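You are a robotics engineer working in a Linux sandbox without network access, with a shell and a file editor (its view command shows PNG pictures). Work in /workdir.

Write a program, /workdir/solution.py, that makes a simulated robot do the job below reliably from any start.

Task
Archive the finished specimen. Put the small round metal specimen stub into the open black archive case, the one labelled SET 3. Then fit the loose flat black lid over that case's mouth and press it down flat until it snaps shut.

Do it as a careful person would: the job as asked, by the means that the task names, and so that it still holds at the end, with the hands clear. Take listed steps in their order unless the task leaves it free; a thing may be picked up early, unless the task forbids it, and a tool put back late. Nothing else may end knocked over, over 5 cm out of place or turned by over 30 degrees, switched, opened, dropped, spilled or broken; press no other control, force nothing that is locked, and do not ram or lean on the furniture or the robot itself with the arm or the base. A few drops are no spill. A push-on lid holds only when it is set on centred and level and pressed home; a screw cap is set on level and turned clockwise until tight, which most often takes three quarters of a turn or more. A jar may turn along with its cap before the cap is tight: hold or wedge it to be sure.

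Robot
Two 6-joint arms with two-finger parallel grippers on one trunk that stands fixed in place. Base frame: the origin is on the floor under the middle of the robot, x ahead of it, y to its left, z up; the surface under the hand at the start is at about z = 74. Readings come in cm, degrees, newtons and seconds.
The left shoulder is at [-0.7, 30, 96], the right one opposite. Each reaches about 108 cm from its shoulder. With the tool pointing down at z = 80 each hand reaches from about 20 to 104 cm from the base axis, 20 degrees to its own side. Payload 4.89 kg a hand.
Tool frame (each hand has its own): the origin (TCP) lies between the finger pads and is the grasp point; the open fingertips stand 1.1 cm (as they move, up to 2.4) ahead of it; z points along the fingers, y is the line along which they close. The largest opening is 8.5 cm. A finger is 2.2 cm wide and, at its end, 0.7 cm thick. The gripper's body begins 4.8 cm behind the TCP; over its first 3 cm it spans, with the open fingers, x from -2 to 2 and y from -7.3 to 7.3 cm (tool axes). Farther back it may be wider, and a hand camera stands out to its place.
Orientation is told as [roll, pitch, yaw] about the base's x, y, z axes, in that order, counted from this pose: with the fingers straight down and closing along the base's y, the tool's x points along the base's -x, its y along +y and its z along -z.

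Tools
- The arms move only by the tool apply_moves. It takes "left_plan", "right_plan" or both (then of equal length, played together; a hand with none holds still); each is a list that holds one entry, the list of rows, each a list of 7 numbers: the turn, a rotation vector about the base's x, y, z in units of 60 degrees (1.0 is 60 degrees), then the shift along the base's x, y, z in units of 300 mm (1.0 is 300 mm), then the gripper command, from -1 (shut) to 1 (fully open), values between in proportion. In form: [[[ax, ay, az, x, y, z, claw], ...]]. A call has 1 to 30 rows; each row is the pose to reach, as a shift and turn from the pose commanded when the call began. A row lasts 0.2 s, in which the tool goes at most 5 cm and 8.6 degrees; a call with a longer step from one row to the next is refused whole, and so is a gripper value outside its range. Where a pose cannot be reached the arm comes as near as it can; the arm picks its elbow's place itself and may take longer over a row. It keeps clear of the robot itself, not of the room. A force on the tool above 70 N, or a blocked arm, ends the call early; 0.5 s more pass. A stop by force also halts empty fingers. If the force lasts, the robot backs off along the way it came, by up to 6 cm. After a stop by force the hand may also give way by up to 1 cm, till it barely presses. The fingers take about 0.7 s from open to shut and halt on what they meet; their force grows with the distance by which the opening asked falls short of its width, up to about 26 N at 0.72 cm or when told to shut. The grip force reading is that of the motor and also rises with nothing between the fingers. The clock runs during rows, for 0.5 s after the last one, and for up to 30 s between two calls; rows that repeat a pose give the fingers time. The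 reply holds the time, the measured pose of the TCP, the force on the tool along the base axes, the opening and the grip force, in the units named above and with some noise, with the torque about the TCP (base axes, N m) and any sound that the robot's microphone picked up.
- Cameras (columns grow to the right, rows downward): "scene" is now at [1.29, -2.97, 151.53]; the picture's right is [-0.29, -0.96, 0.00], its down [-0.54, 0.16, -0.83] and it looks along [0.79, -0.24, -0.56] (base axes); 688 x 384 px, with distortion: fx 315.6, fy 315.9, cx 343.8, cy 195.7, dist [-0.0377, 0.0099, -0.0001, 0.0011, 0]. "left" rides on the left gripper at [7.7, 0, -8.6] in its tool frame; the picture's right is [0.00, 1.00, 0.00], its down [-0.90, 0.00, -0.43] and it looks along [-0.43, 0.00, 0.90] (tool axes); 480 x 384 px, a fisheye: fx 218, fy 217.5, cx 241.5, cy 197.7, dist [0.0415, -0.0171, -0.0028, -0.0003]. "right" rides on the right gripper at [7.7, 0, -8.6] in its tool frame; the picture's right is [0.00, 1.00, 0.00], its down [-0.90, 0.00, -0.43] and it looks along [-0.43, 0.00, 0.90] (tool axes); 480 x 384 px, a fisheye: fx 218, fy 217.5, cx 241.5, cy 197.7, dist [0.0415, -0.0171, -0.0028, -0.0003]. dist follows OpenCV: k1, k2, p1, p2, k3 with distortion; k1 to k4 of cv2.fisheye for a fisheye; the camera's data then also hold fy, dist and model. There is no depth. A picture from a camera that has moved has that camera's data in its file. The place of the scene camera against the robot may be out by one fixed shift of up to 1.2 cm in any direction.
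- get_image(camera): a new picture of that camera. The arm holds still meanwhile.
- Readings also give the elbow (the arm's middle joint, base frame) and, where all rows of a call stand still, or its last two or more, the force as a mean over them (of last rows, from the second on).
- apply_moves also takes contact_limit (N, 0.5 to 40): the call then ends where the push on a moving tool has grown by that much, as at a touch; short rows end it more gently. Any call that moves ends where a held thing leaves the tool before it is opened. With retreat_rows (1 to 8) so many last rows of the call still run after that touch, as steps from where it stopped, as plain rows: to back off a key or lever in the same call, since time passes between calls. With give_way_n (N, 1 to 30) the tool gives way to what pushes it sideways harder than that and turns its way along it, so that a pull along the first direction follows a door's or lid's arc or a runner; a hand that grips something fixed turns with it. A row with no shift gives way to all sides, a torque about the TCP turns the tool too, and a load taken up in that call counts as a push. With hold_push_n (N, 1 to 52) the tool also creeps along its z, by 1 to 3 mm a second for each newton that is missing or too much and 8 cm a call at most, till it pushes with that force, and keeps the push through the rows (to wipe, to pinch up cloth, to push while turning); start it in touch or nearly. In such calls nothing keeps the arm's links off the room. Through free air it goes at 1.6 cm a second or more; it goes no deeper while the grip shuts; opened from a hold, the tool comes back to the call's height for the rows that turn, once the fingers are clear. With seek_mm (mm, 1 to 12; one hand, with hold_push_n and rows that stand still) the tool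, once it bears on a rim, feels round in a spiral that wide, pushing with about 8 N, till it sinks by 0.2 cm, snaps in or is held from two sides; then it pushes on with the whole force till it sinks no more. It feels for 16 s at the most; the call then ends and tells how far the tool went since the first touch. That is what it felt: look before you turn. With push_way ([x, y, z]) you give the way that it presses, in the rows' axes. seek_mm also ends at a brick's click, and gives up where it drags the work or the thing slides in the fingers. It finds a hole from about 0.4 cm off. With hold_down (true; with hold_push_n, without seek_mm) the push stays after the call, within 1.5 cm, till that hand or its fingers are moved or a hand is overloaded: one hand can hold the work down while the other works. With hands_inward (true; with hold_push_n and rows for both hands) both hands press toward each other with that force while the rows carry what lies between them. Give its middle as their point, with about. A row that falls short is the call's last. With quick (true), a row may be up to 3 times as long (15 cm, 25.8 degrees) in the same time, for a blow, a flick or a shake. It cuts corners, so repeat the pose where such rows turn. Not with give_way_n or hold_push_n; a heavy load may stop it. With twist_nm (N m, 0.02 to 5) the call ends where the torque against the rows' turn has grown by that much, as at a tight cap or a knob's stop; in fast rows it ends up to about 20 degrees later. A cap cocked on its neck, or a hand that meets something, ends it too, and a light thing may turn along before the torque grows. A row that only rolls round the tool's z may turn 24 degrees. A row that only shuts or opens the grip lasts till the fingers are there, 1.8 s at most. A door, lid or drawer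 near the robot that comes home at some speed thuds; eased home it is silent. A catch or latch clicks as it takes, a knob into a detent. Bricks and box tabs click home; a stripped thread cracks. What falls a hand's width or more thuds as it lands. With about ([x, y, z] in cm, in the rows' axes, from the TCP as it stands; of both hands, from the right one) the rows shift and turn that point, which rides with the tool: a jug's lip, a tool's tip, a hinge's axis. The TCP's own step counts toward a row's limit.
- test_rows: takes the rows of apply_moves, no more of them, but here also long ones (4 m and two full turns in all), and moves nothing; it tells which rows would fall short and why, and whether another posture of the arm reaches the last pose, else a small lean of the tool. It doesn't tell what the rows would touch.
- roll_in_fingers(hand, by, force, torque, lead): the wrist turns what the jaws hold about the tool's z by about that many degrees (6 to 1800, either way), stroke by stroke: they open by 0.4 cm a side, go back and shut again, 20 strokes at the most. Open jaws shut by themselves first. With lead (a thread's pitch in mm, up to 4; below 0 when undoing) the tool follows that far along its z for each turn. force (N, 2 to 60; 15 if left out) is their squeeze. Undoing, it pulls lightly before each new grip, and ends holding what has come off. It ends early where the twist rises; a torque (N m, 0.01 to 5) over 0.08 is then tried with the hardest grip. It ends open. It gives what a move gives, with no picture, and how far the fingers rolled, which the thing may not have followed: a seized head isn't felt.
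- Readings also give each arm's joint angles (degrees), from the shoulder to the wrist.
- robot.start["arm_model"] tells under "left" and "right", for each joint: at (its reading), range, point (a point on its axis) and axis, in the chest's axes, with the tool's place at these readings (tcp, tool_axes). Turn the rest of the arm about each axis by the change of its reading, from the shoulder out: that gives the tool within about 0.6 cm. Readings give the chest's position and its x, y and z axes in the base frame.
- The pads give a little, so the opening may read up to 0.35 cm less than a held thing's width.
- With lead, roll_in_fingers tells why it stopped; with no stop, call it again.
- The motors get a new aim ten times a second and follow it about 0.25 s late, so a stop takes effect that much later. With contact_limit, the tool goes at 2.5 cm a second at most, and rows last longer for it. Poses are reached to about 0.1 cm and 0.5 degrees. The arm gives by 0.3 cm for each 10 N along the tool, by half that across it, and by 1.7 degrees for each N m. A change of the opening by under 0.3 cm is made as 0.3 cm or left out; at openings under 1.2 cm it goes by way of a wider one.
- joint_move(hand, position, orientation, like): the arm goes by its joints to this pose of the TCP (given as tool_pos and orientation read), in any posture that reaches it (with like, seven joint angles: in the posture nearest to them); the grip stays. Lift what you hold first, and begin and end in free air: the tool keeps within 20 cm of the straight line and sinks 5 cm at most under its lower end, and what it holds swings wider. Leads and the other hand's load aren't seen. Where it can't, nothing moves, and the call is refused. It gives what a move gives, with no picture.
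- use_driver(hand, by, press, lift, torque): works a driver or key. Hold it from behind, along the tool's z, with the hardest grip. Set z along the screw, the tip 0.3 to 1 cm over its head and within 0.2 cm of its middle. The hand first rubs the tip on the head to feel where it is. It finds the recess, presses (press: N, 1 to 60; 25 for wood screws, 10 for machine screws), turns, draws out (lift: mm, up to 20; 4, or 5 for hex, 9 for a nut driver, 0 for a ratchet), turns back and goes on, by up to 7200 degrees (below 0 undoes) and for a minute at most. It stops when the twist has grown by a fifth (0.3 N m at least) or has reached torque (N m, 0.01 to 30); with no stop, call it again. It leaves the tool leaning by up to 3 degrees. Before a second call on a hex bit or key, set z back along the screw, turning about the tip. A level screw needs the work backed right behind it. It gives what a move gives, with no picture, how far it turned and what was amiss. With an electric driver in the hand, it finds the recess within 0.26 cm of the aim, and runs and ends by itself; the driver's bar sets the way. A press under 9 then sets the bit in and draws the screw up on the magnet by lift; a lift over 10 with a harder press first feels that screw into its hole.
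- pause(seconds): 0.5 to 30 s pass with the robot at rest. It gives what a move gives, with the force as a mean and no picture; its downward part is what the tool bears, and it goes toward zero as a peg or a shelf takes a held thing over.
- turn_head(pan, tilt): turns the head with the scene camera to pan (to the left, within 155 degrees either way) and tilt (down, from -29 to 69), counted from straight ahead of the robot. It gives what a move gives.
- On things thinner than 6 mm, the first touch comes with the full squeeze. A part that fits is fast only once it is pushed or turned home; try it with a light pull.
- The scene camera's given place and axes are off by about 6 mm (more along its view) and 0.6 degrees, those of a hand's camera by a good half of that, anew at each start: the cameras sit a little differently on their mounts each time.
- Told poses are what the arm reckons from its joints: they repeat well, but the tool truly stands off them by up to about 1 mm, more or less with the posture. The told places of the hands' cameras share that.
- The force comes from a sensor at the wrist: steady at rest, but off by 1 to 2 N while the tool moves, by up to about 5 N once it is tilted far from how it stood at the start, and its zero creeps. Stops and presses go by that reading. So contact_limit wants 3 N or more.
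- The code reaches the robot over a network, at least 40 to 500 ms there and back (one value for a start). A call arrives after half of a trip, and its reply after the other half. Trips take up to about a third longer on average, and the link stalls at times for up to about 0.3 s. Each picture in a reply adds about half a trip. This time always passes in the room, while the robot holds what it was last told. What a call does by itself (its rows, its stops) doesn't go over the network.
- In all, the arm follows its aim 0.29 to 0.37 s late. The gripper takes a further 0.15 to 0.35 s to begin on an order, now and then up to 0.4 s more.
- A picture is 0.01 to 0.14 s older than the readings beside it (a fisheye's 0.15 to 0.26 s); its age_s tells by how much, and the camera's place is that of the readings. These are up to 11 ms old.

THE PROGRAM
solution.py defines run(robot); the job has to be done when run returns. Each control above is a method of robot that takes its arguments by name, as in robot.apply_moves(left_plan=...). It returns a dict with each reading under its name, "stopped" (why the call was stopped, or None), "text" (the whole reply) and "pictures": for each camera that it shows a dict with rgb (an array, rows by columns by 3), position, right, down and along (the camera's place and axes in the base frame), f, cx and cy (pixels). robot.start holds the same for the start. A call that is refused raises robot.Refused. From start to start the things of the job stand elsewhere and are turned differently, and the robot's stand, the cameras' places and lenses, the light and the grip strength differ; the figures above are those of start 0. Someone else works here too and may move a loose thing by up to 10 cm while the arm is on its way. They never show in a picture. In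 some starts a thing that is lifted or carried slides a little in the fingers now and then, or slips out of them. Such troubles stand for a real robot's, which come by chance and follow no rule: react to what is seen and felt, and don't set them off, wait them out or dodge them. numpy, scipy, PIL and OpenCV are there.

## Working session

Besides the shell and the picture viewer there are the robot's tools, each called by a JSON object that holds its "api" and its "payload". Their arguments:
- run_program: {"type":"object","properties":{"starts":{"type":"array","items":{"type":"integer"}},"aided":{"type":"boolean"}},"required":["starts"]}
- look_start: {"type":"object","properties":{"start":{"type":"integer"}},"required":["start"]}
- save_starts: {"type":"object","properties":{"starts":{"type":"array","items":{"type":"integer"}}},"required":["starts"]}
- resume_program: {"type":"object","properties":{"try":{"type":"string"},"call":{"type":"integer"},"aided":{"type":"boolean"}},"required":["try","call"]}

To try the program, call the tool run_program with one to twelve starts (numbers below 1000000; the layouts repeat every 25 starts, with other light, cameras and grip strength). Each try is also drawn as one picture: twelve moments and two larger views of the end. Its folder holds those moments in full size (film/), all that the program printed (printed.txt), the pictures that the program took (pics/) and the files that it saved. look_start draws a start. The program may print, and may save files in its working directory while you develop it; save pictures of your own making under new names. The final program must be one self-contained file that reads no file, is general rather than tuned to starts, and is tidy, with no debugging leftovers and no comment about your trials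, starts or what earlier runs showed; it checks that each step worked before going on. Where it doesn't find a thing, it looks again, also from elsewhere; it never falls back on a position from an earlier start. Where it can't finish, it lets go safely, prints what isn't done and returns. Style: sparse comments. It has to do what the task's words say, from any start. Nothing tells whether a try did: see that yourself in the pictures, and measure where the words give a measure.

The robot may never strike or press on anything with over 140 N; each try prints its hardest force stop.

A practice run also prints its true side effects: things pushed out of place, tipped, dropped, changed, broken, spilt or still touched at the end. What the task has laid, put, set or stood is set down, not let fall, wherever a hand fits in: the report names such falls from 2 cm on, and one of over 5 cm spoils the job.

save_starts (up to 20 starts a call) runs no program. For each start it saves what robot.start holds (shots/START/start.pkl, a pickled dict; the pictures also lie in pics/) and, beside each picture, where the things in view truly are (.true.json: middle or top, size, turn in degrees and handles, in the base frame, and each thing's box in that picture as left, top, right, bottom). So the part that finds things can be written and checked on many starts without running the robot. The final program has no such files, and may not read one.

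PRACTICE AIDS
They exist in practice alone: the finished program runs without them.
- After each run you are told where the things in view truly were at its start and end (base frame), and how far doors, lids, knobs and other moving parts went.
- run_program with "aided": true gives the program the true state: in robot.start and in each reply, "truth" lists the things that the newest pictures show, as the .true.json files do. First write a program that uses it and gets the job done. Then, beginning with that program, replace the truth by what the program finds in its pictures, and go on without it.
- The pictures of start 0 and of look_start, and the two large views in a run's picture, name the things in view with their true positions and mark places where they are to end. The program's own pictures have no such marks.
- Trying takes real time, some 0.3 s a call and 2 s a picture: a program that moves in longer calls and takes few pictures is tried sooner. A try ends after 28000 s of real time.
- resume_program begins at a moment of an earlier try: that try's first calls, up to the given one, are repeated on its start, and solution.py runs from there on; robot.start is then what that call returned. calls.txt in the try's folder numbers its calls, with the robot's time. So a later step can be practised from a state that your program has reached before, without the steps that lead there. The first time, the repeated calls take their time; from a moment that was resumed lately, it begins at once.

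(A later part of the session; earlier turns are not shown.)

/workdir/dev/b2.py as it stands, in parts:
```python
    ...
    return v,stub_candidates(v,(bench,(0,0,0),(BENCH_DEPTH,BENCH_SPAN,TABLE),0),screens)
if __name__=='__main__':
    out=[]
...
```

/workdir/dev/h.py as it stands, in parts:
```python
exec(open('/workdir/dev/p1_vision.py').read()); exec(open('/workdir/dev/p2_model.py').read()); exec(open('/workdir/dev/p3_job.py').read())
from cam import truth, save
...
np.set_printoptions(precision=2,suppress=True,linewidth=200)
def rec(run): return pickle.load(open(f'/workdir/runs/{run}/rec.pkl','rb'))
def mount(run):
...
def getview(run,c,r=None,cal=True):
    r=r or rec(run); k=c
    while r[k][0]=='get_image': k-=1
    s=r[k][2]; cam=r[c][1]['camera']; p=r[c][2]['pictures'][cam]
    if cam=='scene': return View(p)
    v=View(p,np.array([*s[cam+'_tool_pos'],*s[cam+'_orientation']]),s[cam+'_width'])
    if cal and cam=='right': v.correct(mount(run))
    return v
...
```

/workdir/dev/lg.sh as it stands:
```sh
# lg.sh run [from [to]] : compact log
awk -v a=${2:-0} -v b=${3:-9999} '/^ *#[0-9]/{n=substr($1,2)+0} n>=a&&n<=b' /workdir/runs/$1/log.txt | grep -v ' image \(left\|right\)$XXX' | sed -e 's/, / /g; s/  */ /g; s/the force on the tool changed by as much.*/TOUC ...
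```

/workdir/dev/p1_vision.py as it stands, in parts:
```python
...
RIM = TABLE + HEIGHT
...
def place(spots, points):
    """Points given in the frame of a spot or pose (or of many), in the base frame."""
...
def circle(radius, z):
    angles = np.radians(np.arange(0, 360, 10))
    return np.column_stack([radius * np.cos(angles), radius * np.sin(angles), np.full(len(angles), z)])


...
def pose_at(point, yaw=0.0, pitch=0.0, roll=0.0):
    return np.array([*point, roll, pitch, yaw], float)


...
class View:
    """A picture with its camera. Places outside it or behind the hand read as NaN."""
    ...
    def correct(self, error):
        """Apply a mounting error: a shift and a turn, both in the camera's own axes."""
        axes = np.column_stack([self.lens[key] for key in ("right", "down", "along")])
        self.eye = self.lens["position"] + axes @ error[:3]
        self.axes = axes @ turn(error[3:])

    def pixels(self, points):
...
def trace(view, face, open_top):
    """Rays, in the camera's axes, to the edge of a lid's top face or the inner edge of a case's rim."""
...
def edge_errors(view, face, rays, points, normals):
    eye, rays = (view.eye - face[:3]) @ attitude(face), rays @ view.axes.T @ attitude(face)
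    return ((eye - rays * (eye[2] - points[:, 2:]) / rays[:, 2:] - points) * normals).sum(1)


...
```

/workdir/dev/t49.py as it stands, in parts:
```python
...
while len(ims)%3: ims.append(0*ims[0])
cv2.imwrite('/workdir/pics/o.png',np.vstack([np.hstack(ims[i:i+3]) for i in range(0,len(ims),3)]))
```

{"api": "run_program", "payload": {"starts": [140,141,142,143,144,145,146,147,148,149,150,155]}}

```text
start 140: the program ran to its end; ended at 200 s after 98 calls; force stops 0; side effects: none; picture: runs/051_start140/film.png
truly, at the start (base frame, cm): specimen stub middle [81.9, 33.1, 74.9], turned -144.0 degrees; slide archive case middle [51.1, -32.5, 83.2], turned 100.0 degrees; sputter coater lid middle [62.8, -64.5, 115.4], turned to -0.0 degrees (shut 0.0, open 88.0); sputter coater power switch middle [44.3, -55.0, 88.5], turned to -0.0 degrees (shut 0.0, open 36.0); ring binder middle [69.0, -0.5, 88.5], turned -90.0 degrees; sputter coater timer knob middle [44.7, -67.0, 88.0], turned to 0.0 degrees (shut 0.0, open 180.0)
truly, at the end (base frame, cm): specimen stub middle [57.4, -31.6, 75.2], turned 28.0 degrees; slide archive case middle [51.1, -32.5, 83.2], turned 100.0 degrees; slide archive case lid middle [51.1, -32.5, 92.7], turned -80.0 degrees; slide archive case lid middle [75.0, -19.2, 92.7], turned -90.0 degrees; sputter coater lid middle [62.8, -64.5, 115.4], turned to -0.0 degrees (shut 0.0, open 88.0); slide archive case lid middle [75.0, -11.0, 92.7], turned -90.0 degrees; sputter coater power switch middle [44.3, -55.0, 88.5], turned to -0.0 degrees (shut 0.0, open 36.0); slide archive case middle [75.0, -19.2, 83.2], turned -90.0 degrees; printed sheet middle [59.0, 27.0, 74.0], its own corners [[49.7, 12.0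, 74.1], [71.2, 14.3, 74.0], [68.3, 42.0, 74.0], [46.8, 39.7, 74.0]], 100% lying open; ring binder middle [69.0, -0.5, 88.5], turned -90.0 degrees; filament box middle [54.0, -15.0, 75.7], turned 0.0 degrees; slide archive case middle [75.0, -11.0, 83.2], turned -90.0 degrees
truly, parts that move: sputter coater lid turns from 0 (shut) to 88 (open) degrees: -0 at the start, -0 to -0 on the way, -0 at the end; sputter coater power switch turns from 0 (shut) to 36 (open) degrees: -0 at the start, -0 to -0 on the way, -0 at the end; sputter coater timer knob turns from 0 (shut) to 180 (open) degrees: 0 at the start, 0 to 0 on the way, 0 at the end; sputter coater pump button slides from 0 (shut) to 3 (open) mm: -0 at the start, -0 to -0 on the way, -0 at the end; sputter coater coat button slides from 0 (shut) to 3 (open) mm: -0 at the start, -0 to -0 on the way, -0 at the end; plastic tower top drawer slides from 0 (shut) to 260 (open) mm: 0 at the start, 0 to 0 on the way, 0 at the end
Done: the stub is in the case and the lid has snapped shut.

start 141: the program ran to its end; ended at 261 s after 128 calls; force stops 0; side effects: none; picture: runs/051_start141/film.png
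truly, at the start (base frame, cm): specimen stub middle [74.5, 22.2, 74.9], turned -175.0 degrees; slide archive case middle [54.5, -28.2, 83.2], turned -116.0 degrees; sputter coater power switch middle [44.3, -55.0, 88.5], turned to -0.0 degrees (shut 0.0, open 36.0); sputter coater lid middle [62.8, -64.5, 115.4], turned to -0.0 degrees (shut 0.0, open 88.0); ring binder middle [69.0, -0.5, 88.5], turned -90.0 degrees; slide archive case lid middle [75.0, -19.2, 92.7], turned -90.0 degrees; slide archive case lid middle [54.0, -15.0, 77.8], turned -90.0 degrees; slide archive case lid middle [75.0, -11.0, 92.7], turned -90.0 degrees; filament box middle [54.0, -15.0, 75.7], turned 0.0 degrees; sputter coater pump button middle [36.8, -58.0, 80.7], slid to -0.0 (shut 0.0, open 0.3); sputter coater timer knob middle [44.7, -67.0, 88.0], turned to 0.0 degrees (shut 0.0, open 180.0)
truly, at the end (base frame, cm): specimen stub middle [48.6, -25.6, 75.2], turned -9.0 degrees; slide archive case middle [54.5, -28.1, 83.2], turned -116.0 degrees; slide archive case lid middle [54.5, -28.1, 92.7], turned -116.0 degrees; slide archive case lid middle [75.0, -19.2, 92.7], turned -90.0 degrees; sputter coater lid middle [62.8, -64.5, 115.4], turned to -0.0 degrees (shut 0.0, open 88.0); slide archive case lid middle [75.0, -11.0, 92.7], turned -90.0 degrees; sputter coater power switch middle [44.3, -55.0, 88.5], turned to -0.0 degrees (shut 0.0, open 36.0); slide archive case middle [75.0, -19.2, 83.2], turned -90.0 degrees; printed sheet middle [59.0, 27.0, 74.0], its own corners [[49.7, 12.0, 74.1], [71.2, 14.3, 74.0], [68.3, 42.0, 74.0], [46.8, 39.7, 74.0]], 100% lying open; ring binder middle [69.0, -0.5, 88.5], turned -90.0 degrees; filament box middle [54.0, -15.0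, 75.7], turned 0.0 degrees; slide archive case middle [75.0, -11.0, 83.2], turned -90.0 degrees
truly, parts that move: sputter coater power switch turns from 0 (shut) to 36 (open) degrees: -0 at the start, -0 to -0 on the way, -0 at the end; sputter coater lid turns from 0 (shut) to 88 (open) degrees: -0 at the start, -0 to -0 on the way, -0 at the end; sputter coater pump button slides from 0 (shut) to 3 (open) mm: -0 at the start, -0 to -0 on the way, -0 at the end; sputter coater timer knob turns from 0 (shut) to 180 (open) degrees: 0 at the start, 0 to 0 on the way, 0 at the end; sputter coater coat button slides from 0 (shut) to 3 (open) mm: -0 at the start, -0 to -0 on the way, -0 at the end; plastic tower top drawer slides from 0 (shut) to 260 (open) mm: 0 at the start, 0 to 0 on the way, 0 at the end
Trouble: the stub slipped out of the right hand.
Trouble: the stub slipped out of the right hand.
Trouble: the stub slipped out of the right hand.
Done: the stub is in the case and the lid has snapped shut.

start 142: the program ran to its end; ended at 215 s after 106 calls; force stops 0; side effects: none; picture: runs/051_start142/film.png
truly, at the start (base frame, cm): specimen stub middle [80.7, 41.0, 74.9], turned -39.0 degrees; slide archive case middle [65.6, -24.5, 83.2], turned -88.0 degrees; ring binder middle [69.0, 4.5, 88.5], turned -90.0 degrees; sputter coater lid middle [62.8, -59.5, 115.4], turned to -0.0 degrees (shut 0.0, open 88.0); slide archive case lid middle [75.0, -6.0, 92.7], turned -90.0 degrees; slide archive case lid middle [75.0, -14.2, 92.7], turned -90.0 degrees; sputter coater power switch middle [44.3, -50.0, 88.5], turned to -0.0 degrees (shut 0.0, open 36.0); slide archive case middle [75.0, -6.0, 83.2], turned -90.0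 degrees; slide archive case lid middle [54.0, -10.0, 77.8], turned -90.0 degrees; slide archive case middle [75.0, -14.2, 83.2], turned -90.0 degrees; printed sheet middle [59.0, 32.0, 74.0], its own corners [[49.7, 17.0, 74.1], [71.2, 19.2, 74.0], [68.3, 47.0, 74.0], [46.8, 44.7, 74.0]], 100% lying open; filament box middle [54.0, -10.0, 75.7], turned 0.0 degrees
truly, at the end (base frame, cm): specimen stub middle [67.4, -23.2, 75.2], turned -4.0 degrees; slide archive case middle [65.6, -24.6, 83.2], turned -88.0 degrees; slide archive case lid middle [65.6, -24.6, 92.7], turned -88.0 degrees; slide archive case lid middle [75.0, -14.2, 92.7], turned -90.0 degrees; sputter coater lid middle [62.8, -59.5, 115.4], turned to -0.0 degrees (shut 0.0, open 88.0); slide archive case lid middle [75.0, -6.0, 92.7], turned -90.0 degrees; sputter coater power switch middle [44.3, -50.0, 88.5], turned to -0.0 degrees (shut 0.0, open 36.0); slide archive case middle [75.0, -14.2, 83.2], turned -90.0 degrees; printed sheet middle [59.0, 32.0, 74.0], its own corners [[49.7, 17.0, 74.1], [71.2, 19.2, 74.0], [68.3, 47.0, 74.0], [46.8, 44.7, 74.0]], 100% lying open; ring binder middle [69.0, 4.5, 88.5], turned -90.0 degrees; filament box middle [54.0, -10.0, 75.7], turned 0.0 degrees; slide archive case middle [75.0, -6.0, 83.2], turned -90.0 degrees
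truly, parts that move: sputter coater lid turns from 0 (shut) to 88 (open) degrees: -0 at the start, -0 to -0 on the way, -0 at the end; sputter coater power switch turns from 0 (shut) to 36 (open) degrees: -0 at the start, -0 to -0 on the way, -0 at the end; sputter coater timer knob turns from 0 (shut) to 180 (open) degrees: 0 at the start, 0 to 0 on the way, 0 at the end; sputter coater pump button slides from 0 (shut) to 3 (open) mm: -0 at the start, -0 to -0 on the way, -0 at the end; plastic tower top drawer slides from 0 (shut) to 260 (open) mm: 0 at the start, 0 to 0 on the way, 0 at the end; sputter coater coat button slides from 0 (shut) to 3 (open) mm: -0 at the start, -0 to -0 on the way, -0 at the end
Trouble: the left hand missed the stub.
Done: the stub is in the case and the lid has snapped shut.

start 143: the program ran to its end; ended at 173 s after 92 calls; force stops 0; side effects: none; picture: runs/051_start143/film.png
truly, at the start (base frame, cm): specimen stub middle [86.1, 20.0, 74.9], turned -36.0 degrees; slide archive case middle [66.9, -21.4, 83.2], turned 61.0 degrees; sputter coater lid middle [67.8, -54.5, 115.4], turned to -0.0 degrees (shut 0.0, open 88.0); sputter coater power switch middle [49.3, -45.0, 88.5], turned to -0.0 degrees (shut 0.0, open 36.0); ring binder middle [74.0, 9.5, 88.5], turned -90.0 degrees; slide archive case lid middle [80.0, -1.0, 92.7], turned -90.0 degrees; sputter coater timer knob middle [49.7, -57.0, 88.0], turned to 0.0 degrees (shut 0.0, open 180.0); slide archive case lid middle [80.0, -9.2, 92.7], turned -90.0 degrees; sputter coater pump button middle [41.7, -48.0, 80.7], slid to -0.0 (shut 0.0, open 0.3); slide archive case lid middle [59.0, -5.0, 77.8], turned -90.0 degrees; filament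 box middle [59.0, -5.0, 75.7], turned 0.0 degrees; slide archive case middle [80.0, -1.0, 83.2], turned -90.0 degrees
truly, at the end (base frame, cm): specimen stub middle [63.7, -19.6, 75.2], turned 9.0 degrees; slide archive case middle [66.8, -21.4, 83.2], turned 61.0 degrees; slide archive case lid middle [66.8, -21.4, 92.7], turned -120.0 degrees; slide archive case lid middle [80.0, -9.2, 92.7], turned -90.0 degrees; sputter coater lid middle [67.8, -54.5, 115.4], turned to -0.0 degrees (shut 0.0, open 88.0); slide archive case lid middle [80.0, -1.0, 92.7], turned -90.0 degrees; sputter coater power switch middle [49.3, -45.0, 88.5], turned to -0.0 degrees (shut 0.0, open 36.0); slide archive case middle [80.0, -9.2, 83.2], turned -90.0 degrees; printed sheet middle [64.0, 37.0, 74.0], its own corners [[54.7, 22.0, 74.1], [76.2, 24.2, 74.0], [73.3, 52.0, 74.0], [51.8, 49.7, 74.0]], 100% lying open; ring binder middle [74.0, 9.5, 88.5], turned -90.0 degrees; filament box middle [59.0, -5.0, 75.7], turned 0.0 degrees; slide archive case middle [80.0, -1.0, 83.2], turned -90.0 degrees
truly, parts that move: sputter coater lid turns from 0 (shut) to 88 (open) degrees: -0 at the start, -0 to -0 on the way, -0 at the end; sputter coater power switch turns from 0 (shut) to 36 (open) degrees: -0 at the start, -0 to -0 on the way, -0 at the end; sputter coater timer knob turns from 0 (shut) to 180 (open) degrees: 0 at the start, 0 to 0 on the way, 0 at the end; sputter coater pump button slides from 0 (shut) to 3 (open) mm: -0 at the start, -0 to -0 on the way, -0 at the end; plastic tower top drawer slides from 0 (shut) to 260 (open) mm: 0 at the start, 0 to 0 on the way, 0 at the end
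Trouble: the stub slipped out of the right hand.
Done: the stub is in the case and the lid has snapped shut.

start 144: the program ran to its end; ended at 329 s after 132 calls; force stops 0; side effects: none; picture: runs/051_start144/film.png
truly, at the start (base frame, cm): specimen stub middle [89.3, 14.5, 74.9], turned -69.0 degrees; slide archive case middle [56.8, -28.5, 83.2], turned 103.0 degrees; sputter coater lid middle [67.8, -64.5, 115.4], turned to -0.0 degrees (shut 0.0, open 88.0); sputter coater power switch middle [49.3, -55.0, 88.5], turned to -0.0 degrees (shut 0.0, open 36.0); ring binder middle [74.0, -0.5, 88.5], turned -90.0 degrees
truly, at the end (base frame, cm): slide archive case middle [56.7, -28.4, 83.2], turned 103.0 degrees; slide archive case lid middle [56.7, -28.4, 92.7], turned -77.0 degrees; slide archive case lid middle [80.0, -19.2, 92.7], turned -90.0 degrees; sputter coater lid middle [67.8, -64.5, 115.4], turned to -0.0 degrees (shut 0.0, open 88.0); slide archive case lid middle [80.0, -11.0, 92.7], turned -90.0 degrees; sputter coater power switch middle [49.3, -55.0, 88.5], turned to -0.0 degrees (shut 0.0, open 36.0); slide archive case middle [80.0, -19.2, 83.2], turned -90.0 degrees; printed sheet middle [64.0, 27.0, 74.0], its own corners [[54.7, 12.0, 74.1], [76.2, 14.3, 74.0], [73.3, 42.0, 74.0], [51.8, 39.7, 74.0]], 100% lying open; ring binder middle [74.0, -0.5, 88.5], turned -90.0 degrees; filament box middle [59.0, -15.0, 75.7], turned 0.0 degrees; slide archive case middle [80.0, -11.0, 83.2], turned -90.0 degrees
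truly, parts that move: sputter coater lid turns from 0 (shut) to 88 (open) degrees: -0 at the start, -0 to -0 on the way, -0 at the end; sputter coater power switch turns from 0 (shut) to 36 (open) degrees: -0 at the start, -0 to -0 on the way, -0 at the end; sputter coater pump button slides from 0 (shut) to 3 (open) mm: -0 at the start, -0 to -0 on the way, -0 at the end; sputter coater timer knob turns from 0 (shut) to 180 (open) degrees: 0 at the start, 0 to 0 on the way, 0 at the end; sputter coater coat button slides from 0 (shut) to 3 (open) mm: -0 at the start, -0 to -0 on the way, -0 at the end; plastic tower top drawer slides from 0 (shut) to 260 (open) mm: 0 at the start, 0 to 0 on the way, 0 at the end
Trouble: the stub slipped out of the left hand.
The stub does not show in the dark case, but it left the hand at its mouth and lies nowhere else.
Done: the stub is in the case and the lid has snapped shut.

start 145: the program ran to its end; ended at 236 s after 118 calls; force stops 0; side effects: none; picture: runs/051_start145/film.png
truly, at the start (base frame, cm): specimen stub middle [86.0, 41.6, 74.9], turned -100.0 degrees; slide archive case middle [58.4, -19.7, 83.2], turned 129.0 degrees; sputter coater lid middle [67.8, -54.5, 115.4], turned to -0.0 degrees (shut 0.0, open 88.0); sputter coater power switch middle [49.3, -45.0, 88.5], turned to -0.0 degrees (shut 0.0, open 36.0); ring binder middle [74.0, 9.5, 88.5], turned -90.0 degrees; sputter coater timer knob middle [49.7, -57.0, 88.0], turned to 0.0 degrees (shut 0.0, open 180.0); slide archive case lid middle [80.0, -9.2, 92.7], turned -90.0 degrees; slide archive case lid middle [80.0, -1.0, 92.7], turned -90.0 degrees; sputter coater pump button middle [41.7, -48.0, 80.7], slid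 to -0.0 (shut 0.0, open 0.3)
truly, at the end (base frame, cm): specimen stub middle [59.2, -19.9, 75.2], turned -74.0 degrees; slide archive case middle [58.4, -19.8, 83.2], turned 130.0 degrees; slide archive case lid middle [58.4, -19.8, 92.7], turned -51.0 degrees; slide archive case lid middle [80.0, -9.2, 92.7], turned -90.0 degrees; sputter coater lid middle [67.8, -54.5, 115.4], turned to -0.0 degrees (shut 0.0, open 88.0); slide archive case lid middle [80.0, -1.0, 92.7], turned -90.0 degrees; sputter coater power switch middle [49.3, -45.0, 88.5], turned to -0.0 degrees (shut 0.0, open 36.0); slide archive case middle [80.0, -9.2, 83.2], turned -90.0 degrees; printed sheet middle [64.0, 37.0, 74.0], its own corners [[54.7, 22.0, 74.1], [76.2, 24.2, 74.0], [73.3, 52.0, 74.0], [51.8, 49.7, 74.0]], 100% lying open; ring binder middle [74.0, 9.5, 88.5], turned -90.0 degrees; filament box middle [59.0, -5.0, 75.7], turned 0.0 degrees; slide archive case middle [80.0, -1.0, 83.2], turned -90.0 degrees
truly, parts that move: sputter coater lid turns from 0 (shut) to 88 (open) degrees: -0 at the start, -0 to -0 on the way, -0 at the end; sputter coater power switch turns from 0 (shut) to 36 (open) degrees: -0 at the start, -0 to -0 on the way, -0 at the end; sputter coater timer knob turns from 0 (shut) to 180 (open) degrees: 0 at the start, 0 to 0 on the way, 0 at the end; sputter coater pump button slides from 0 (shut) to 3 (open) mm: -0 at the start, -0 to -0 on the way, -0 at the end; plastic tower top drawer slides from 0 (shut) to 260 (open) mm: 0 at the start, 0 to 0 on the way, 0 at the end; sputter coater coat button slides from 0 (shut) to 3 (open) mm: -0 at the start, -0 to -0 on the way, -0 at the end
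Trouble: the left hand missed the stub.
Trouble: the stub slipped out of the right hand.
Done: the stub is in the case and the lid has snapped shut.

start 146: the program ran to its end; ended at 194 s after 94 calls; force stops 0; side effects: none; picture: runs/051_start146/film.png
truly, at the start (base frame, cm): specimen stub middle [75.0, 33.0, 74.9], turned 146.0 degrees; slide archive case middle [63.1, -27.3, 83.2], turned 83.0 degrees; sputter coater lid middle [62.8, -59.5, 115.4], turned to -0.0 degrees (shut 0.0, open 88.0); ring binder middle [69.0, 4.5, 88.5], turned -90.0 degrees; sputter coater power switch middle [44.3, -50.0, 88.5], turned to -0.0 degrees (shut 0.0, open 36.0); slide archive case lid middle [75.0, -14.2, 92.7], turned -90.0 degrees; slide archive case lid middle [75.0, -6.0, 92.7], turned -90.0 degrees
truly, at the end (base frame, cm): specimen stub middle [58.5, -26.4, 75.5], turned -30.0 degrees; slide archive case middle [63.1, -27.3, 83.2], turned 83.0 degrees; slide archive case lid middle [63.1, -27.3, 92.7], turned -97.0 degrees; slide archive case lid middle [75.0, -14.2, 92.7], turned -90.0 degrees; sputter coater lid middle [62.8, -59.5, 115.4], turned to -0.0 degrees (shut 0.0, open 88.0); slide archive case lid middle [75.0, -6.0, 92.7], turned -90.0 degrees; sputter coater power switch middle [44.3, -50.0, 88.5], turned to -0.0 degrees (shut 0.0, open 36.0); slide archive case middle [75.0, -14.2, 83.2], turned -90.0 degrees; printed sheet middle [59.0, 32.0, 74.0], its own corners [[49.7, 17.0, 74.1], [71.2, 19.2, 74.0], [68.3, 47.0, 74.0], [46.8, 44.7, 74.0]], 100% lying open; ring binder middle [69.0, 4.5, 88.5], turned -90.0 degrees; filament box middle [54.0, -10.0, 75.7], turned 0.0 degrees; slide archive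 case middle [75.0, -6.0, 83.2], turned -90.0 degrees
truly, parts that move: sputter coater lid turns from 0 (shut) to 88 (open) degrees: -0 at the start, -0 to -0 on the way, -0 at the end; sputter coater power switch turns from 0 (shut) to 36 (open) degrees: -0 at the start, -0 to -0 on the way, -0 at the end; sputter coater timer knob turns from 0 (shut) to 180 (open) degrees: 0 at the start, 0 to 0 on the way, 0 at the end; sputter coater pump button slides from 0 (shut) to 3 (open) mm: -0 at the start, -0 to -0 on the way, -0 at the end; plastic tower top drawer slides from 0 (shut) to 260 (open) mm: 0 at the start, 0 to 0 on the way, 0 at the end
Done: the stub is in the case and the lid has snapped shut.

start 147: the program ran to its end; ended at 326 s after 128 calls; force stops 0; side effects: none; picture: runs/051_start147/film.png
truly, at the start (base frame, cm): specimen stub middle [59.8, 13.0, 74.9], turned 3.0 degrees; slide archive case middle [80.0, -22.4, 83.2], turned -90.0 degrees; sputter coater lid middle [67.8, -59.5, 115.4], turned to -0.0 degrees (shut 0.0, open 88.0); sputter coater power switch middle [49.3, -50.0, 88.5], turned to -0.0 degrees (shut 0.0, open 36.0)
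truly, at the end (base frame, cm): specimen stub middle [57.2, 13.1, 74.9], turned 31.0 degrees; slide archive case middle [80.0, -22.4, 83.2], turned -90.0 degrees; slide archive case lid middle [80.0, -14.2, 92.7], turned -90.0 degrees; sputter coater lid middle [67.8, -59.5, 115.4], turned to -0.0 degrees (shut 0.0, open 88.0); slide archive case lid middle [80.0, -6.0, 92.7], turned -90.0 degrees; sputter coater power switch middle [49.3, -50.0, 88.5], turned to -0.0 degrees (shut 0.0, open 36.0); slide archive case middle [80.0, -14.2, 83.2], turned -90.0 degrees; slide archive case lid middle [59.0, -10.0, 77.8], turned -90.0 degrees; printed sheet middle [64.0, 32.0, 74.0], its own corners [[54.7, 17.0, 74.1], [76.2, 19.3, 74.0], [73.3, 47.0, 74.0], [51.8, 44.7, 74.0]], 100% lying open; ring binder middle [74.0, 4.5, 88.5], turned -90.0 degrees; filament box middle [59.0, -10.0, 75.7], turned 0.0 degrees; slide archive case middle [80.0, -6.0, 83.2], turned -90.0 degrees
truly, parts that move: sputter coater lid turns from 0 (shut) to 88 (open) degrees: -0 at the start, -0 to -0 on the way, -0 at the end; sputter coater power switch turns from 0 (shut) to 36 (open) degrees: -0 at the start, -0 to -0 on the way, -0 at the end; plastic tower top drawer slides from 0 (shut) to 260 (open) mm: 0 at the start, 0 to 0 on the way, 0 at the end; sputter coater pump button slides from 0 (shut) to 3 (open) mm: -0 at the start, -0 to -0 on the way, -0 at the end; sputter coater timer knob turns from 0 (shut) to 180 (open) degrees: 0 at the start, 0 to 0 on the way, 0 at the end
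Trouble: the case is not where it was seen.
Trouble: the case is not where it was seen.
Trouble: the case is not where it was seen.
Trouble: the case is not where it was seen.
Trouble: the case is not where it was seen.
Trouble: the case is not where it was seen.
Trouble: the case is not where it was seen.
Trouble: the case is not where it was seen.
Trouble: the case is not where it was seen.
Trouble: the case is not where it was seen.
Trouble: the case is not where it was seen.
Trouble: the case is not where it was seen.
Trouble: the case is not where it was seen.
Trouble: the case is not where it was seen.
Trouble: the case is not where it was seen.
Trouble: the case is not where it was seen.
Not done: the stub is not in the case.
Not done: the lid is not fitted.

start 148: the program ran to its end; ended at 321 s after 159 calls; force stops 0; side effects: none; picture: runs/051_start148/film.png
truly, at the start (base frame, cm): specimen stub middle [84.2, 47.4, 74.9], turned -137.0 degrees; slide archive case middle [68.2, -20.8, 83.2], turned 163.0 degrees; sputter coater power switch middle [54.3, -45.0, 88.5], turned to -0.0 degrees (shut 0.0, open 36.0); sputter coater lid middle [72.8, -54.5, 115.4], turned to -0.0 degrees (shut 0.0, open 88.0); sputter coater pump button middle [46.8, -48.0, 80.7], slid to -0.0 (shut 0.0, open 0.3); sputter coater timer knob middle [54.7, -57.0, 88.0], turned to 0.0 degrees (shut 0.0, open 180.0)
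truly, at the end (base frame, cm): specimen stub middle [68.0, -21.6, 75.2], turned -19.0 degrees; slide archive case middle [68.1, -20.8, 83.2], turned 163.0 degrees; slide archive case lid middle [68.1, -20.8, 92.7], turned -17.0 degrees; slide archive case lid middle [85.0, -9.2, 92.7], turned -90.0 degrees; sputter coater lid middle [72.8, -54.5, 115.4], turned to -0.0 degrees (shut 0.0, open 88.0); slide archive case lid middle [85.0, -1.0, 92.7], turned -90.0 degrees; sputter coater power switch middle [54.3, -45.0, 88.5], turned to -0.0 degrees (shut 0.0, open 36.0); slide archive case middle [85.0, -9.2, 83.2], turned -90.0 degrees; printed sheet middle [69.0, 37.0, 74.0], its own corners [[59.7, 22.0, 74.1], [81.2, 24.2, 74.0], [78.3, 52.0, 74.0], [56.8, 49.7, 74.0]], 100% lying open; ring binder middle [79.0, 9.5, 88.5], turned -90.0 degrees; filament box middle [64.0, -5.0, 75.7], turned 0.0 degrees; slide archive case middle [85.0, -1.0, 83.2], turned -90.0 degrees
truly, parts that move: sputter coater power switch turns from 0 (shut) to 36 (open) degrees: -0 at the start, -0 to -0 on the way, -0 at the end; sputter coater lid turns from 0 (shut) to 88 (open) degrees: -0 at the start, -0 to -0 on the way, -0 at the end; sputter coater pump button slides from 0 (shut) to 3 (open) mm: -0 at the start, -0 to -0 on the way, -0 at the end; sputter coater timer knob turns from 0 (shut) to 180 (open) degrees: 0 at the start, 0 to 0 on the way, 0 at the end; plastic tower top drawer slides from 0 (shut) to 260 (open) mm: 0 at the start, 0 to 0 on the way, 0 at the end
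Trouble: the open case was not found.
Trouble: the open case was not found.
Trouble: the stub slipped out of the left hand.
Trouble: the stub slipped out of the right hand.
Done: the stub is in the case and the lid has snapped shut.

start 149: the program ran to its end; ended at 186 s after 94 calls; force stops 0; side effects: none; picture: runs/051_start149/film.png
truly, at the start (base frame, cm): specimen stub middle [82.2, 43.7, 74.9], turned -24.0 degrees; slide archive case middle [60.6, -23.4, 83.2], turned -57.0 degrees; sputter coater lid middle [67.8, -59.5, 115.4], turned to -0.0 degrees (shut 0.0, open 88.0); sputter coater power switch middle [49.3, -50.0, 88.5], turned to -0.0 degrees (shut 0.0, open 36.0); ring binder middle [74.0, 4.5, 88.5], turned -90.0 degrees; slide archive case lid middle [80.0, -14.2, 92.7], turned -90.0 degrees; slide archive case lid middle [80.0, -6.0, 92.7], turned -90.0 degrees; sputter coater timer knob middle [49.7, -62.0, 88.0], turned to 0.0 degrees (shut 0.0, open 180.0); sputter coater pump button middle [41.7, -53.0, 80.7], slid to -0.0 (shut 0.0, open 0.3); slide archive case lid middle [59.0, -10.0, 77.8], turned -90.0 degrees
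truly, at the end (base frame, cm): specimen stub middle [57.3, -23.3, 75.5], turned -25.0 degrees; slide archive case middle [60.5, -23.4, 83.2], turned -57.0 degrees; slide archive case lid middle [60.5, -23.4, 92.7], turned -57.0 degrees; slide archive case lid middle [80.0, -14.2, 92.7], turned -90.0 degrees; sputter coater lid middle [67.8, -59.5, 115.4], turned to -0.0 degrees (shut 0.0, open 88.0); slide archive case lid middle [80.0, -6.0, 92.7], turned -90.0 degrees; sputter coater power switch middle [49.3, -50.0, 88.5], turned to -0.0 degrees (shut 0.0, open 36.0); slide archive case middle [80.0, -14.2, 83.2], turned -90.0 degrees; printed sheet middle [64.0, 32.0, 74.0], its own corners [[54.7, 17.0, 74.1], [76.2, 19.2, 74.0], [73.3, 47.0, 74.0], [51.8, 44.7, 74.0]], 100% lying open; ring binder middle [74.0, 4.5, 88.5], turned -90.0 degrees; filament box middle [59.0, -10.0, 75.7], turned 0.0 degrees; slide archive case middle [80.0, -6.0, 83.2], turned -90.0 degrees
truly, parts that move: sputter coater lid turns from 0 (shut) to 88 (open) degrees: -0 at the start, -0 to -0 on the way, -0 at the end; sputter coater power switch turns from 0 (shut) to 36 (open) degrees: -0 at the start, -0 to -0 on the way, -0 at the end; sputter coater timer knob turns from 0 (shut) to 180 (open) degrees: 0 at the start, 0 to 0 on the way, 0 at the end; sputter coater pump button slides from 0 (shut) to 3 (open) mm: -0 at the start, -0 to -0 on the way, -0 at the end; plastic tower top drawer slides from 0 (shut) to 260 (open) mm: 0 at the start, 0 to 0 on the way, 0 at the end; sputter coater coat button slides from 0 (shut) to 3 (open) mm: -0 at the start, -0 to -0 on the way, -0 at the end
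Done: the stub is in the case and the lid has snapped shut.

start 150: the program ran to its end; ended at 199 s after 95 calls; force stops 0; side effects: none; picture: runs/051_start150/film.png
truly, at the start (base frame, cm): specimen stub middle [84.7, 21.2, 74.9], turned 99.0 degrees; slide archive case middle [75.0, -17.4, 83.2], turned -90.0 degrees; sputter coater lid middle [62.8, -54.5, 115.4], turned to -0.0 degrees (shut 0.0, open 88.0); sputter coater power switch middle [44.3, -45.0, 88.5], turned to -0.0 degrees (shut 0.0, open 36.0); sputter coater timer knob middle [44.7, -57.0, 88.0], turned to 0.0 degrees (shut 0.0, open 180.0); slide archive case lid middle [75.0, -9.2, 92.7], turned -90.0 degrees
truly, at the end (base frame, cm): specimen stub middle [75.9, -18.6, 75.5], turned 0.0 degrees; slide archive case middle [75.0, -17.3, 83.2], turned -90.0 degrees; slide archive case lid middle [75.0, -17.3, 92.7], turned -90.0 degrees; slide archive case lid middle [75.0, -9.2, 92.7], turned -90.0 degrees; sputter coater lid middle [62.8, -54.5, 115.4], turned to -0.0 degrees (shut 0.0, open 88.0); slide archive case lid middle [75.0, -1.0, 92.7], turned -90.0 degrees; sputter coater power switch middle [44.3, -45.0, 88.5], turned to -0.0 degrees (shut 0.0, open 36.0); slide archive case middle [75.0, -9.2, 83.2], turned -90.0 degrees; printed sheet middle [59.0, 37.0, 74.0], its own corners [[49.7, 22.0, 74.1], [71.2, 24.3, 74.0], [68.3, 52.0, 74.0], [46.8, 49.7, 74.0]], 100% lying open; ring binder middle [69.0, 9.5, 88.5], turned -90.0 degrees; filament box middle [54.0, -5.0, 75.7], turned 0.0 degrees; slide archive case middle [75.0, -1.0, 83.2], turned -90.0 degrees
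truly, parts that move: sputter coater lid turns from 0 (shut) to 88 (open) degrees: -0 at the start, -0 to -0 on the way, -0 at the end; sputter coater power switch turns from 0 (shut) to 36 (open) degrees: -0 at the start, -0 to -0 on the way, -0 at the end; sputter coater timer knob turns from 0 (shut) to 180 (open) degrees: 0 at the start, 0 to 0 on the way, 0 at the end; plastic tower top drawer slides from 0 (shut) to 260 (open) mm: 0 at the start, 0 to 0 on the way, 0 at the end; sputter coater pump button slides from 0 (shut) to 3 (open) mm: -0 at the start, -0 to -0 on the way, -0 at the end
Done: the stub is in the case and the lid has snapped shut.

start 155: the program ran to its end; ended at 375 s after 162 calls; force stops 0; side effects: none; picture: runs/051_start155/film.png
truly, at the start (base frame, cm): specimen stub middle [67.7, 17.4, 74.9], turned -62.0 degrees; slide archive case middle [82.4, -24.1, 83.2], turned 84.0 degrees; sputter coater lid middle [67.8, -54.5, 115.4], turned to -0.0 degrees (shut 0.0, open 88.0); sputter coater power switch middle [49.3, -45.0, 88.5], turned to -0.0 degrees (shut 0.0, open 36.0); sputter coater timer knob middle [49.7, -57.0, 88.0], turned to 0.0 degrees (shut 0.0, open 180.0); ring binder middle [74.0, 9.5, 88.5], turned -90.0 degrees; slide archive case lid middle [80.0, -1.0, 92.7], turned -90.0 degrees; sputter coater pump button middle [41.8, -48.0, 80.7], slid to -0.0 (shut 0.0, open 0.3); slide archive case lid middle [80.0, -9.2, 92.7], turned -90.0 degrees; slide archive case lid middle [59.0, -5.0, 77.8], turned -90.0 degrees; sputter coater coat button middle [41.8, -59.0, 80.7], slid to -0.0 (shut 0.0, open 0.3); filament box middle [59.0, -5.0, 75.7], turned 0.0 degrees; slide archive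 case middle [80.0, -1.0, 83.2], turned -90.0 degrees
truly, at the end (base frame, cm): slide archive case middle [82.3, -24.0, 83.2], turned 84.0 degrees; slide archive case lid middle [82.3, -24.0, 92.7], turned -96.0 degrees; slide archive case lid middle [80.0, -9.2, 92.7], turned -90.0 degrees; sputter coater lid middle [67.8, -54.5, 115.4], turned to -0.0 degrees (shut 0.0, open 88.0); slide archive case lid middle [80.0, -1.0, 92.7], turned -90.0 degrees; sputter coater power switch middle [49.3, -45.0, 88.5], turned to -0.0 degrees (shut 0.0, open 36.0); slide archive case middle [80.0, -9.2, 83.2], turned -90.0 degrees; printed sheet middle [64.0, 37.0, 74.0], its own corners [[54.7, 22.0, 74.1], [76.2, 24.3, 74.0], [73.3, 52.0, 74.0], [51.8, 49.7, 74.0]], 100% lying open; ring binder middle [74.0, 9.5, 88.5], turned -90.0 degrees; filament box middle [59.0, -5.0, 75.7], turned 0.0 degrees; slide archive case middle [80.0, -1.0, 83.2], turned -90.0 degrees
truly, parts that move: sputter coater lid turns from 0 (shut) to 88 (open) degrees: -0 at the start, -0 to -0 on the way, -0 at the end; sputter coater power switch turns from 0 (shut) to 36 (open) degrees: -0 at the start, -0 to -0 on the way, -0 at the end; sputter coater timer knob turns from 0 (shut) to 180 (open) degrees: 0 at the start, 0 to 0 on the way, 0 at the end; sputter coater pump button slides from 0 (shut) to 3 (open) mm: -0 at the start, -0 to -0 on the way, -0 at the end; sputter coater coat button slides from 0 (shut) to 3 (open) mm: -0 at the start, -0 to -0 on the way, -0 at the end; plastic tower top drawer slides from 0 (shut) to 260 (open) mm: 0 at the start, 0 to 0 on the way, 0 at the end
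Trouble: the stub slipped out of the right hand.
Trouble: the stub slipped out of the right hand.
Trouble: the stub slipped out of the right hand.
Trouble: the stub slipped out of the right hand.
The stub does not show in the dark case, but it left the hand at its mouth and lies nowhere else.
Done: the stub is in the case and the lid has snapped shut.
```

```bash
cd /workdir/dev; python3 sm.py 051 | sed 's/seat \[[-0-9. ]* \(-*0\.[0-3][0-9]*\) [-0-9.]* [-0-9.]* [-0-9.]* *\]; //g; s/\(!the case is not where it was seen; \)\+/!case /' | cut -c1-330; echo; sh lg.sh 051_start147 0 42 | grep -v "^ #[0-9]* t" | head -40; echo; sh lg.sh 051_start148 0 44 | grep -v "^ #[0-9]* t" | grep -v image| head -30
```

```text
051_start140 snap 32.6
051_start141  stub [ 6.13 45.04 77.09]; SLIP#58 r 7.8s 38cm stub [ 5.94 31.96 97.31]; SLIP#83 r 10.1s 41cm stub [10.38 9.17 97.58]; snap 21.3
051_start142 !the left hand missed the stub; snap 33.7
051_start143 SLIP#44 r 10.9s 58cm stub [17.52 5.61 97.48]; seat [ 0.04 -0. 1.54 0.1 0.2 -0.02]; snap 20.7
051_start144 SLIP#25 l 4.2s 20cm stub [22.38 52.07 77.14]; seat [ 0.01 -0. 0.4 -0.2 0.2 -0.03]; snap 35.5
051_start145 !the left hand missed the stub; SLIP#48 r 1.2s 2cm stub [ 6.07 44.99 77.11]; snap 34.0
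051_start146 seat [-0.01 -0.06 -0. 0. 0. 0.23]; snap 33.1
051_start147 !case !the case is not where it was seen
051_start148 !the open case was not found; !the open case was not found; SLIP#81 l 3.9s 32cm stub [10.92 51.05 77.18]; SLIP#112 r 15.3s 60cm stub [13.78 6.47 95.44]; seat [-0.01 0.04 0.76 0.1 -0. 0.05]; snap 21.1
051_start149 snap 18.8
051_start150 snap 33.7
051_start155 SLIP#42 r 4.0s 15cm stub [ 7.96 32.71 77.07] stub [ 7.99 30.51 77.12]; SLIP#71 r 6.5s 32cm stub [18.03 5.94 80.44]; SLIP#85 r 11.6s 28cm stub [30.53 3.71 97.24]; seat [ 0.04 0.03 0.68 -0.1 0.3 0.09]; snap 34.8

 #1 image scene
rough [ 49.4 -31.53 0. ] 0.69
 #3 image left
 #5 image right
 #7 image right
bench [ 48.88 -31.97 0.31] 0.39 case [ 78.82 -20.8 92.4 0. 0. 0.31]
 #9 image right
into [ 79.76 -21.91 92.4 -0. -0. -0.16]
 #11 image right
 #14 image right
 #16 image right
calibrated 4 [ 79.76 -22.04 92.4 -0. -0. -0.13] [-0.25 -0.15 0.09 -0.29 0.3 0.08]
find lid [58.86 -9.88 0.11] 78.1 0.73
spot stub [59.15 12.25 74.9 ] 0.44
bench [ 48.9 -31.9 0.11] lid [58.86 -9.63 78.1 0. 0. 0.11]
 #21 image right
ring [59.62 13.54 74.9 ] [-0.25 -0.15 0.09]
 #23 image right
ring [59.67 13.52 74.9 ] [-0.25 -0.15 0.09]
insertion [ 80.67 -21.44 85.98 12. 8. -90.13]
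skim [np.float64(0.8250544279049007) np.float64(1.2133923236686321) np.float64(1.6063178284649493)]
 #33 image right
case check [ 80.5 -22.13 92.4 -0. -0. -0.08]
 #36 image right
into [ 79.72 -22.06 92.4 0. 0. -0.13]
MISHAP the case is not where it was seen
insertion [ 80.63 -21.46 85.98 12. 8. -90.13]
skim [np.float64(1.4884989397467567) np.float64(1.8592676694002614) np.float64(2.22036168103439)]
 #39 image right
case check [ 80.22 -22.13 92.4 -0. -0. -0.11]
 #41 image right
into [ 79.73 -22.06 92.4 0. 0. -0.18]
MISHAP the case is not where it was seen
insertion [ 80.64 -21.46 85.98 12. 8. -90.18]
skim [np.float64(1.4119346018066636) np.float64(1.7903446895850172) np.float64(2.160022834296451)]

rough [ 54.65 -26.57 0.2 ] 0.66
bench [ 54.11 -26.93 0.08] 0.38 case [ 68.1 -20.91 92.4 0. 0. 75.08]
into None
into None
into None
into None
MISHAP the open case was not found
rough [ 54.64 -26.54 0.16] 0.65
bench [ 54.09 -27.05 0.12] 0.38 case [ 68.07 -21.02 92.4 0. 0. 75.12]
into None
into None
into None
```

```bash
cd /workdir/dev; cat h.py; cat > t51.py <<'E'
import pickle,sys,numpy as np,cv2
src=''.join(open(f).read() for f in ('p1_vision.py','p2_model.py'))
exec(src)
np.set_printoptions(precision=2,suppress=True,linewidth=200)
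def log(*a): pass
def gv(run,n,cam='right',mount=None):
    g=pickle.load(open(f'/workdir/runs/{run}/rec.pkl','rb'))[n][2]
    v=View(g['pictures'][cam],np.array([*g[cam+'_tool_pos'],*g[cam+'_orientation']]),g[cam+'_width'])
    if mount is not None: v.correct(np.array(mount))
    return v
def pic(v,case,S=3):
    im=cv2.resize((255*(v.lens['rgb']/255.)**.5).astype(np.uint8)[...,::-1],None,fx=S,fy=S,interpolation=cv2.INTER_CUBIC).copy()
    rays,pts,nrm,seen=trace(v,case,True)
    e=edge_errors(v,case,rays,pts,nrm)
    u,w,_=v.pixels(v.eye+rays@v.axes.T)
    for a,b,c in zip(u,w,e): cv2.circle(im,(int((a+.5)*S),int((b+.5)*S)),2,(0,255,0) if abs(c)<.13 else (0,0,255),-1)
    print(seen,len(e),(abs(e)<.13).sum())
    u,w,_=v.pixels(place(case,[[0,0,0]]))
    return im[:1000,420:1020]
if __name__=='__main__':
    true=pose_at((80,-22.4,RIM),0)
    ims=[pic(gv('051_start147',9),pose_at((79.76,-21.91,RIM),-.16)),pic(gv('051_start147',33,mount=[-0.25,-0.15,0.09,-0.29,0.3,0.08]),pose_at((80.5,-22.13,RIM),-.08)),pic(gv('051_start148',9),pose_at((68.2,-20.8,RIM),73))]
    cv2.imwrite('/workdir/pics/o.png',np.hstack(ims))
E
grep -m3 -B1 "^into" /workdir/runs/051_start148/log.txt | head -3; python3 t51.py
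```

```text
exec(open('/workdir/dev/p1_vision.py').read()); exec(open('/workdir/dev/p2_model.py').read()); exec(open('/workdir/dev/p3_job.py').read())
from cam import truth, save
import pickle,time,re,glob
def log(*a): print(*a)
np.set_printoptions(precision=2,suppress=True,linewidth=200)
def rec(run): return pickle.load(open(f'/workdir/runs/{run}/rec.pkl','rb'))
def mount(run):
    m=re.search(r'calibrated.*\] \[(.*)\]',open(f'/workdir/runs/{run}/log.txt').read())
    return np.array(m.group(1).split(),float) if m else np.zeros(6)
def getview(run,c,r=None,cal=True):
    r=r or rec(run); k=c
    while r[k][0]=='get_image': k-=1
    s=r[k][2]; cam=r[c][1]['camera']; p=r[c][2]['pictures'][cam]
    if cam=='scene': return View(p)
    v=View(p,np.array([*s[cam+'_tool_pos'],*s[cam+'_orientation']]),s[cam+'_width'])
    if cal and cam=='right': v.correct(mount(run))
    return v
def draw(view,faces,s=2,pts=None):
    im=cv2.resize((255*(view.lens['rgb']/255.)**.6).astype(np.uint8),None,fx=s,fy=s,interpolation=cv2.INTER_CUBIC)
    for f,col in zip(faces,((255,0,0),(0,255,0),(0,128,255))):
        if f is None: continue
        u,v,_=view.pixels(place(f,outline(0,0,0.7)[0]))
        for a,b in zip(u,v): cv2.circle(im,(int(a*s+s/2),int(b*s+s/2)),1,col,-1)
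    return im
   #10 image right
into None
--Traceback (most recent call last):
  File "/workdir/dev/t51.py", line 22, in <module>
    ims=[pic(gv('051_start147',9),pose_at((79.76,-21.91,RIM),-.16)),pic(gv('051_start147',33,mount=[-0.25,-0.15,0.09,-0.29,0.3,0.08]),pose_at((80.5,-22.13,RIM),-.08)),pic(gv('051_start148',9),pose_at((68.2,-20.8,RIM),73))]
             ~~^^^^^^^^^^^^^^^^^^
  File "/workdir/dev/t51.py", line 8, in gv
    v=View(g['pictures'][cam],np.array([*g[cam+'_tool_pos'],*g[cam+'_orientation']]),g[cam+'_width'])
                                         ~^^^^^^^^^^^^^^^^^
KeyError: 'right_tool_pos'
```

View /workdir/pics/o.png

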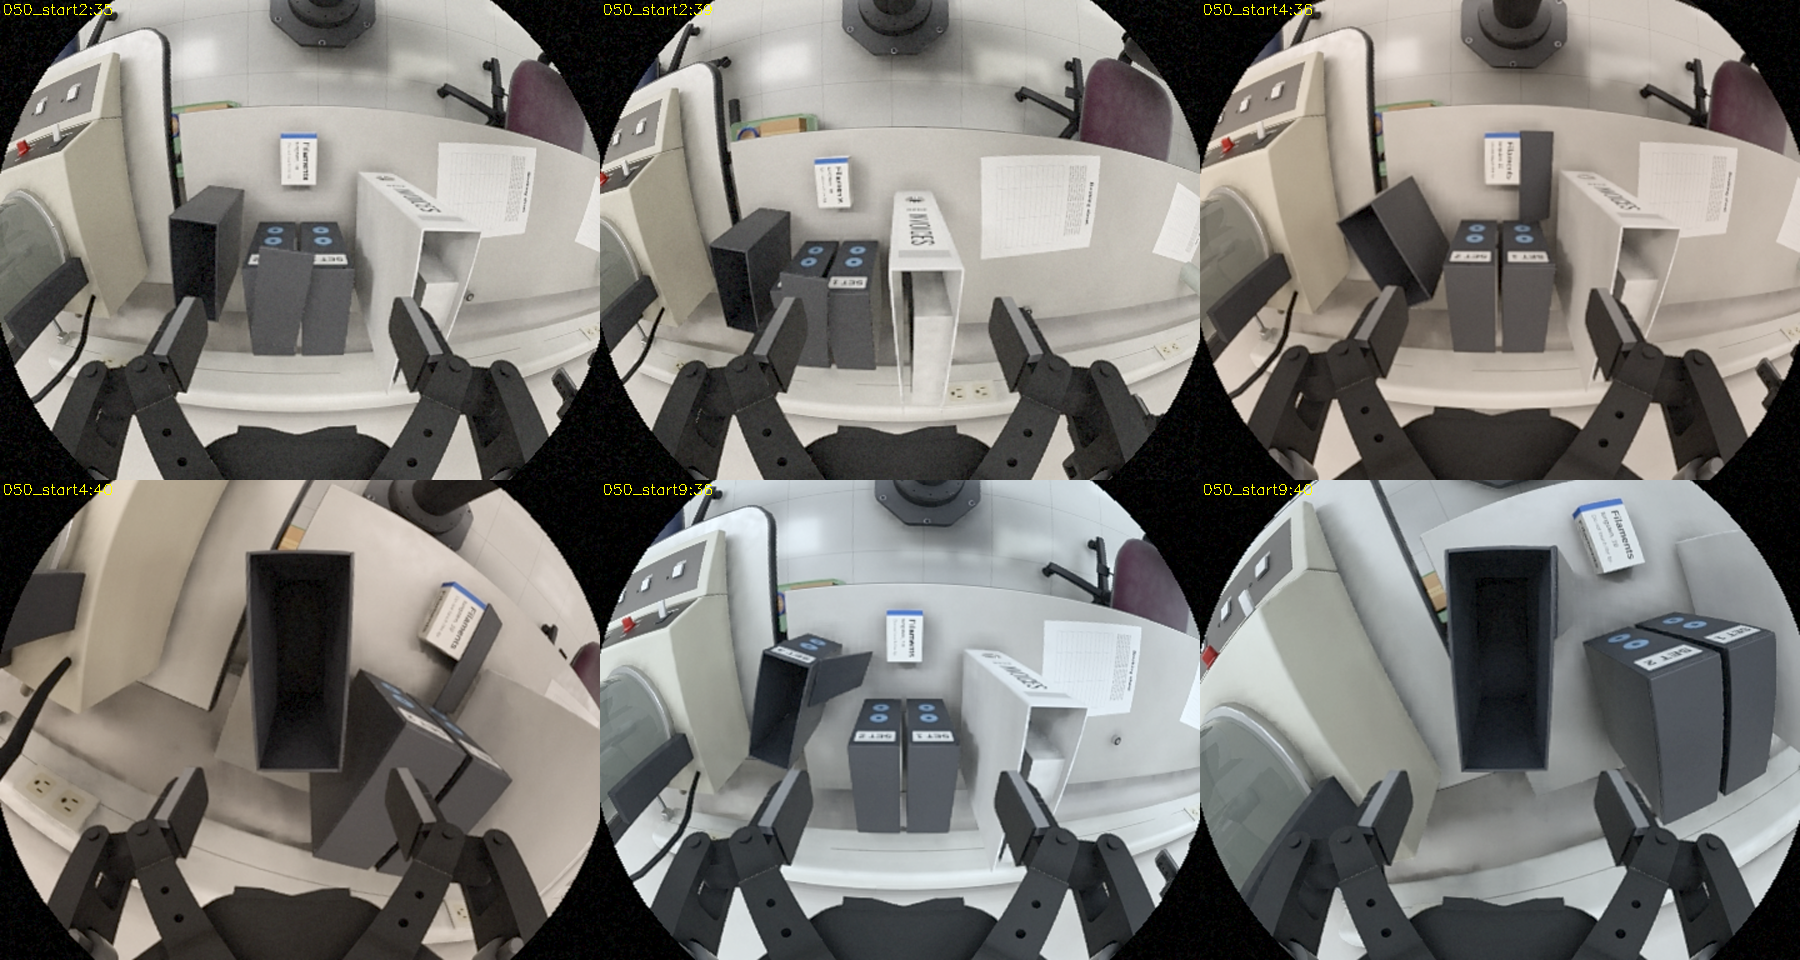

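```bash
cd /workdir/dev; cat > t51.py <<'E'
exec(open('h.py').read())
def pic(v,case,S=2.4):
    im=cv2.resize((255*(v.lens['rgb']/255.)**.5).astype(np.uint8)[...,::-1],None,fx=S,fy=S,interpolation=cv2.INTER_CUBIC).copy()
    rays,pts,nrm,seen=trace(v,case,True)
    e=edge_errors(v,case,rays,pts,nrm)
    u,w,_=v.pixels(v.eye+rays@v.axes.T)
    for a,b,c in zip(u,w,e): cv2.circle(im,(int((a+.5)*S),int((b+.5)*S)),2,(0,255,0) if abs(c)<.13 else (0,0,255),-1)
    print(seen,len(e),(abs(e)<.13).sum())
    u,w,_=v.pixels(place(case,[[0,0,0]])); x=int(np.clip(u[0]*S-240,0,480*S-480))
    return im[60:760,x:x+480]
if __name__=='__main__':
    ims=[pic(getview('051_start147',9,cal=False),pose_at((79.76,-21.91,RIM),-.16)),pic(getview('051_start147',14),pose_at((79.76,-22.04,RIM),-.16)),pic(getview('051_start147',33),pose_at((80.5,-22.13,RIM),-.08)),pic(getview('051_start148',10,cal=False),pose_at((68.2,-20.8,RIM),73))]
    cv2.imwrite('/workdir/pics/o.png',np.hstack(ims))
E
python3 t51.py; sh lg.sh 051_start147 8 16 | grep " t[0-9]" | cut -c1-70;  sh lg.sh 051_start147 32 32;  sh lg.sh 051_start148 8 10 | cut -c1-70
```

```text
38 38 38
38 12 10
28 28 21
38 27 6
 #8 t13.9 r [81.84 -20.7 102.38] [0.0 0.0 0.0] w8.52 g0.0 F[-0.1 -0.2 
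 #10 t19.1 r [79.75 -26.95 101.39] [0.1 0.1 -89.8] w8.52 g0.1 F[-0.2 0
 #12 t24.2 r [79.73 -21.88 101.39] [0.1 0.0 -0.1] w8.52 g0.0 F[0.8 -1.
 #13 t28.9 r [79.7 -16.91 101.37] [0.0 0.1 89.6] w8.52 g0.0 F[0.0 0.1 
 #15 t34.1 r [81.88 -9.92 99.42] [-0.2 0.0 0.0] w8.52 g0.1 F[0.2 -0.6 
 #32 t75.2 r [77.82 -23.2 98.96] [12.1 8.2 -90.3] w2.44 g26.9 F[0.0 -0.3 -0.1] 
 #8 image right
bench [ 54.11 -26.93 0.08] 0.38 case [ 68.1 -20.91 92.4 0. 0. 75.08]
 #9 t17.1 r [68.9 -17.98 102.39] [-0.1 0.2 74.7] w8.52 g0.0 F[0.0 0.3 
 #10 image right
into None
```

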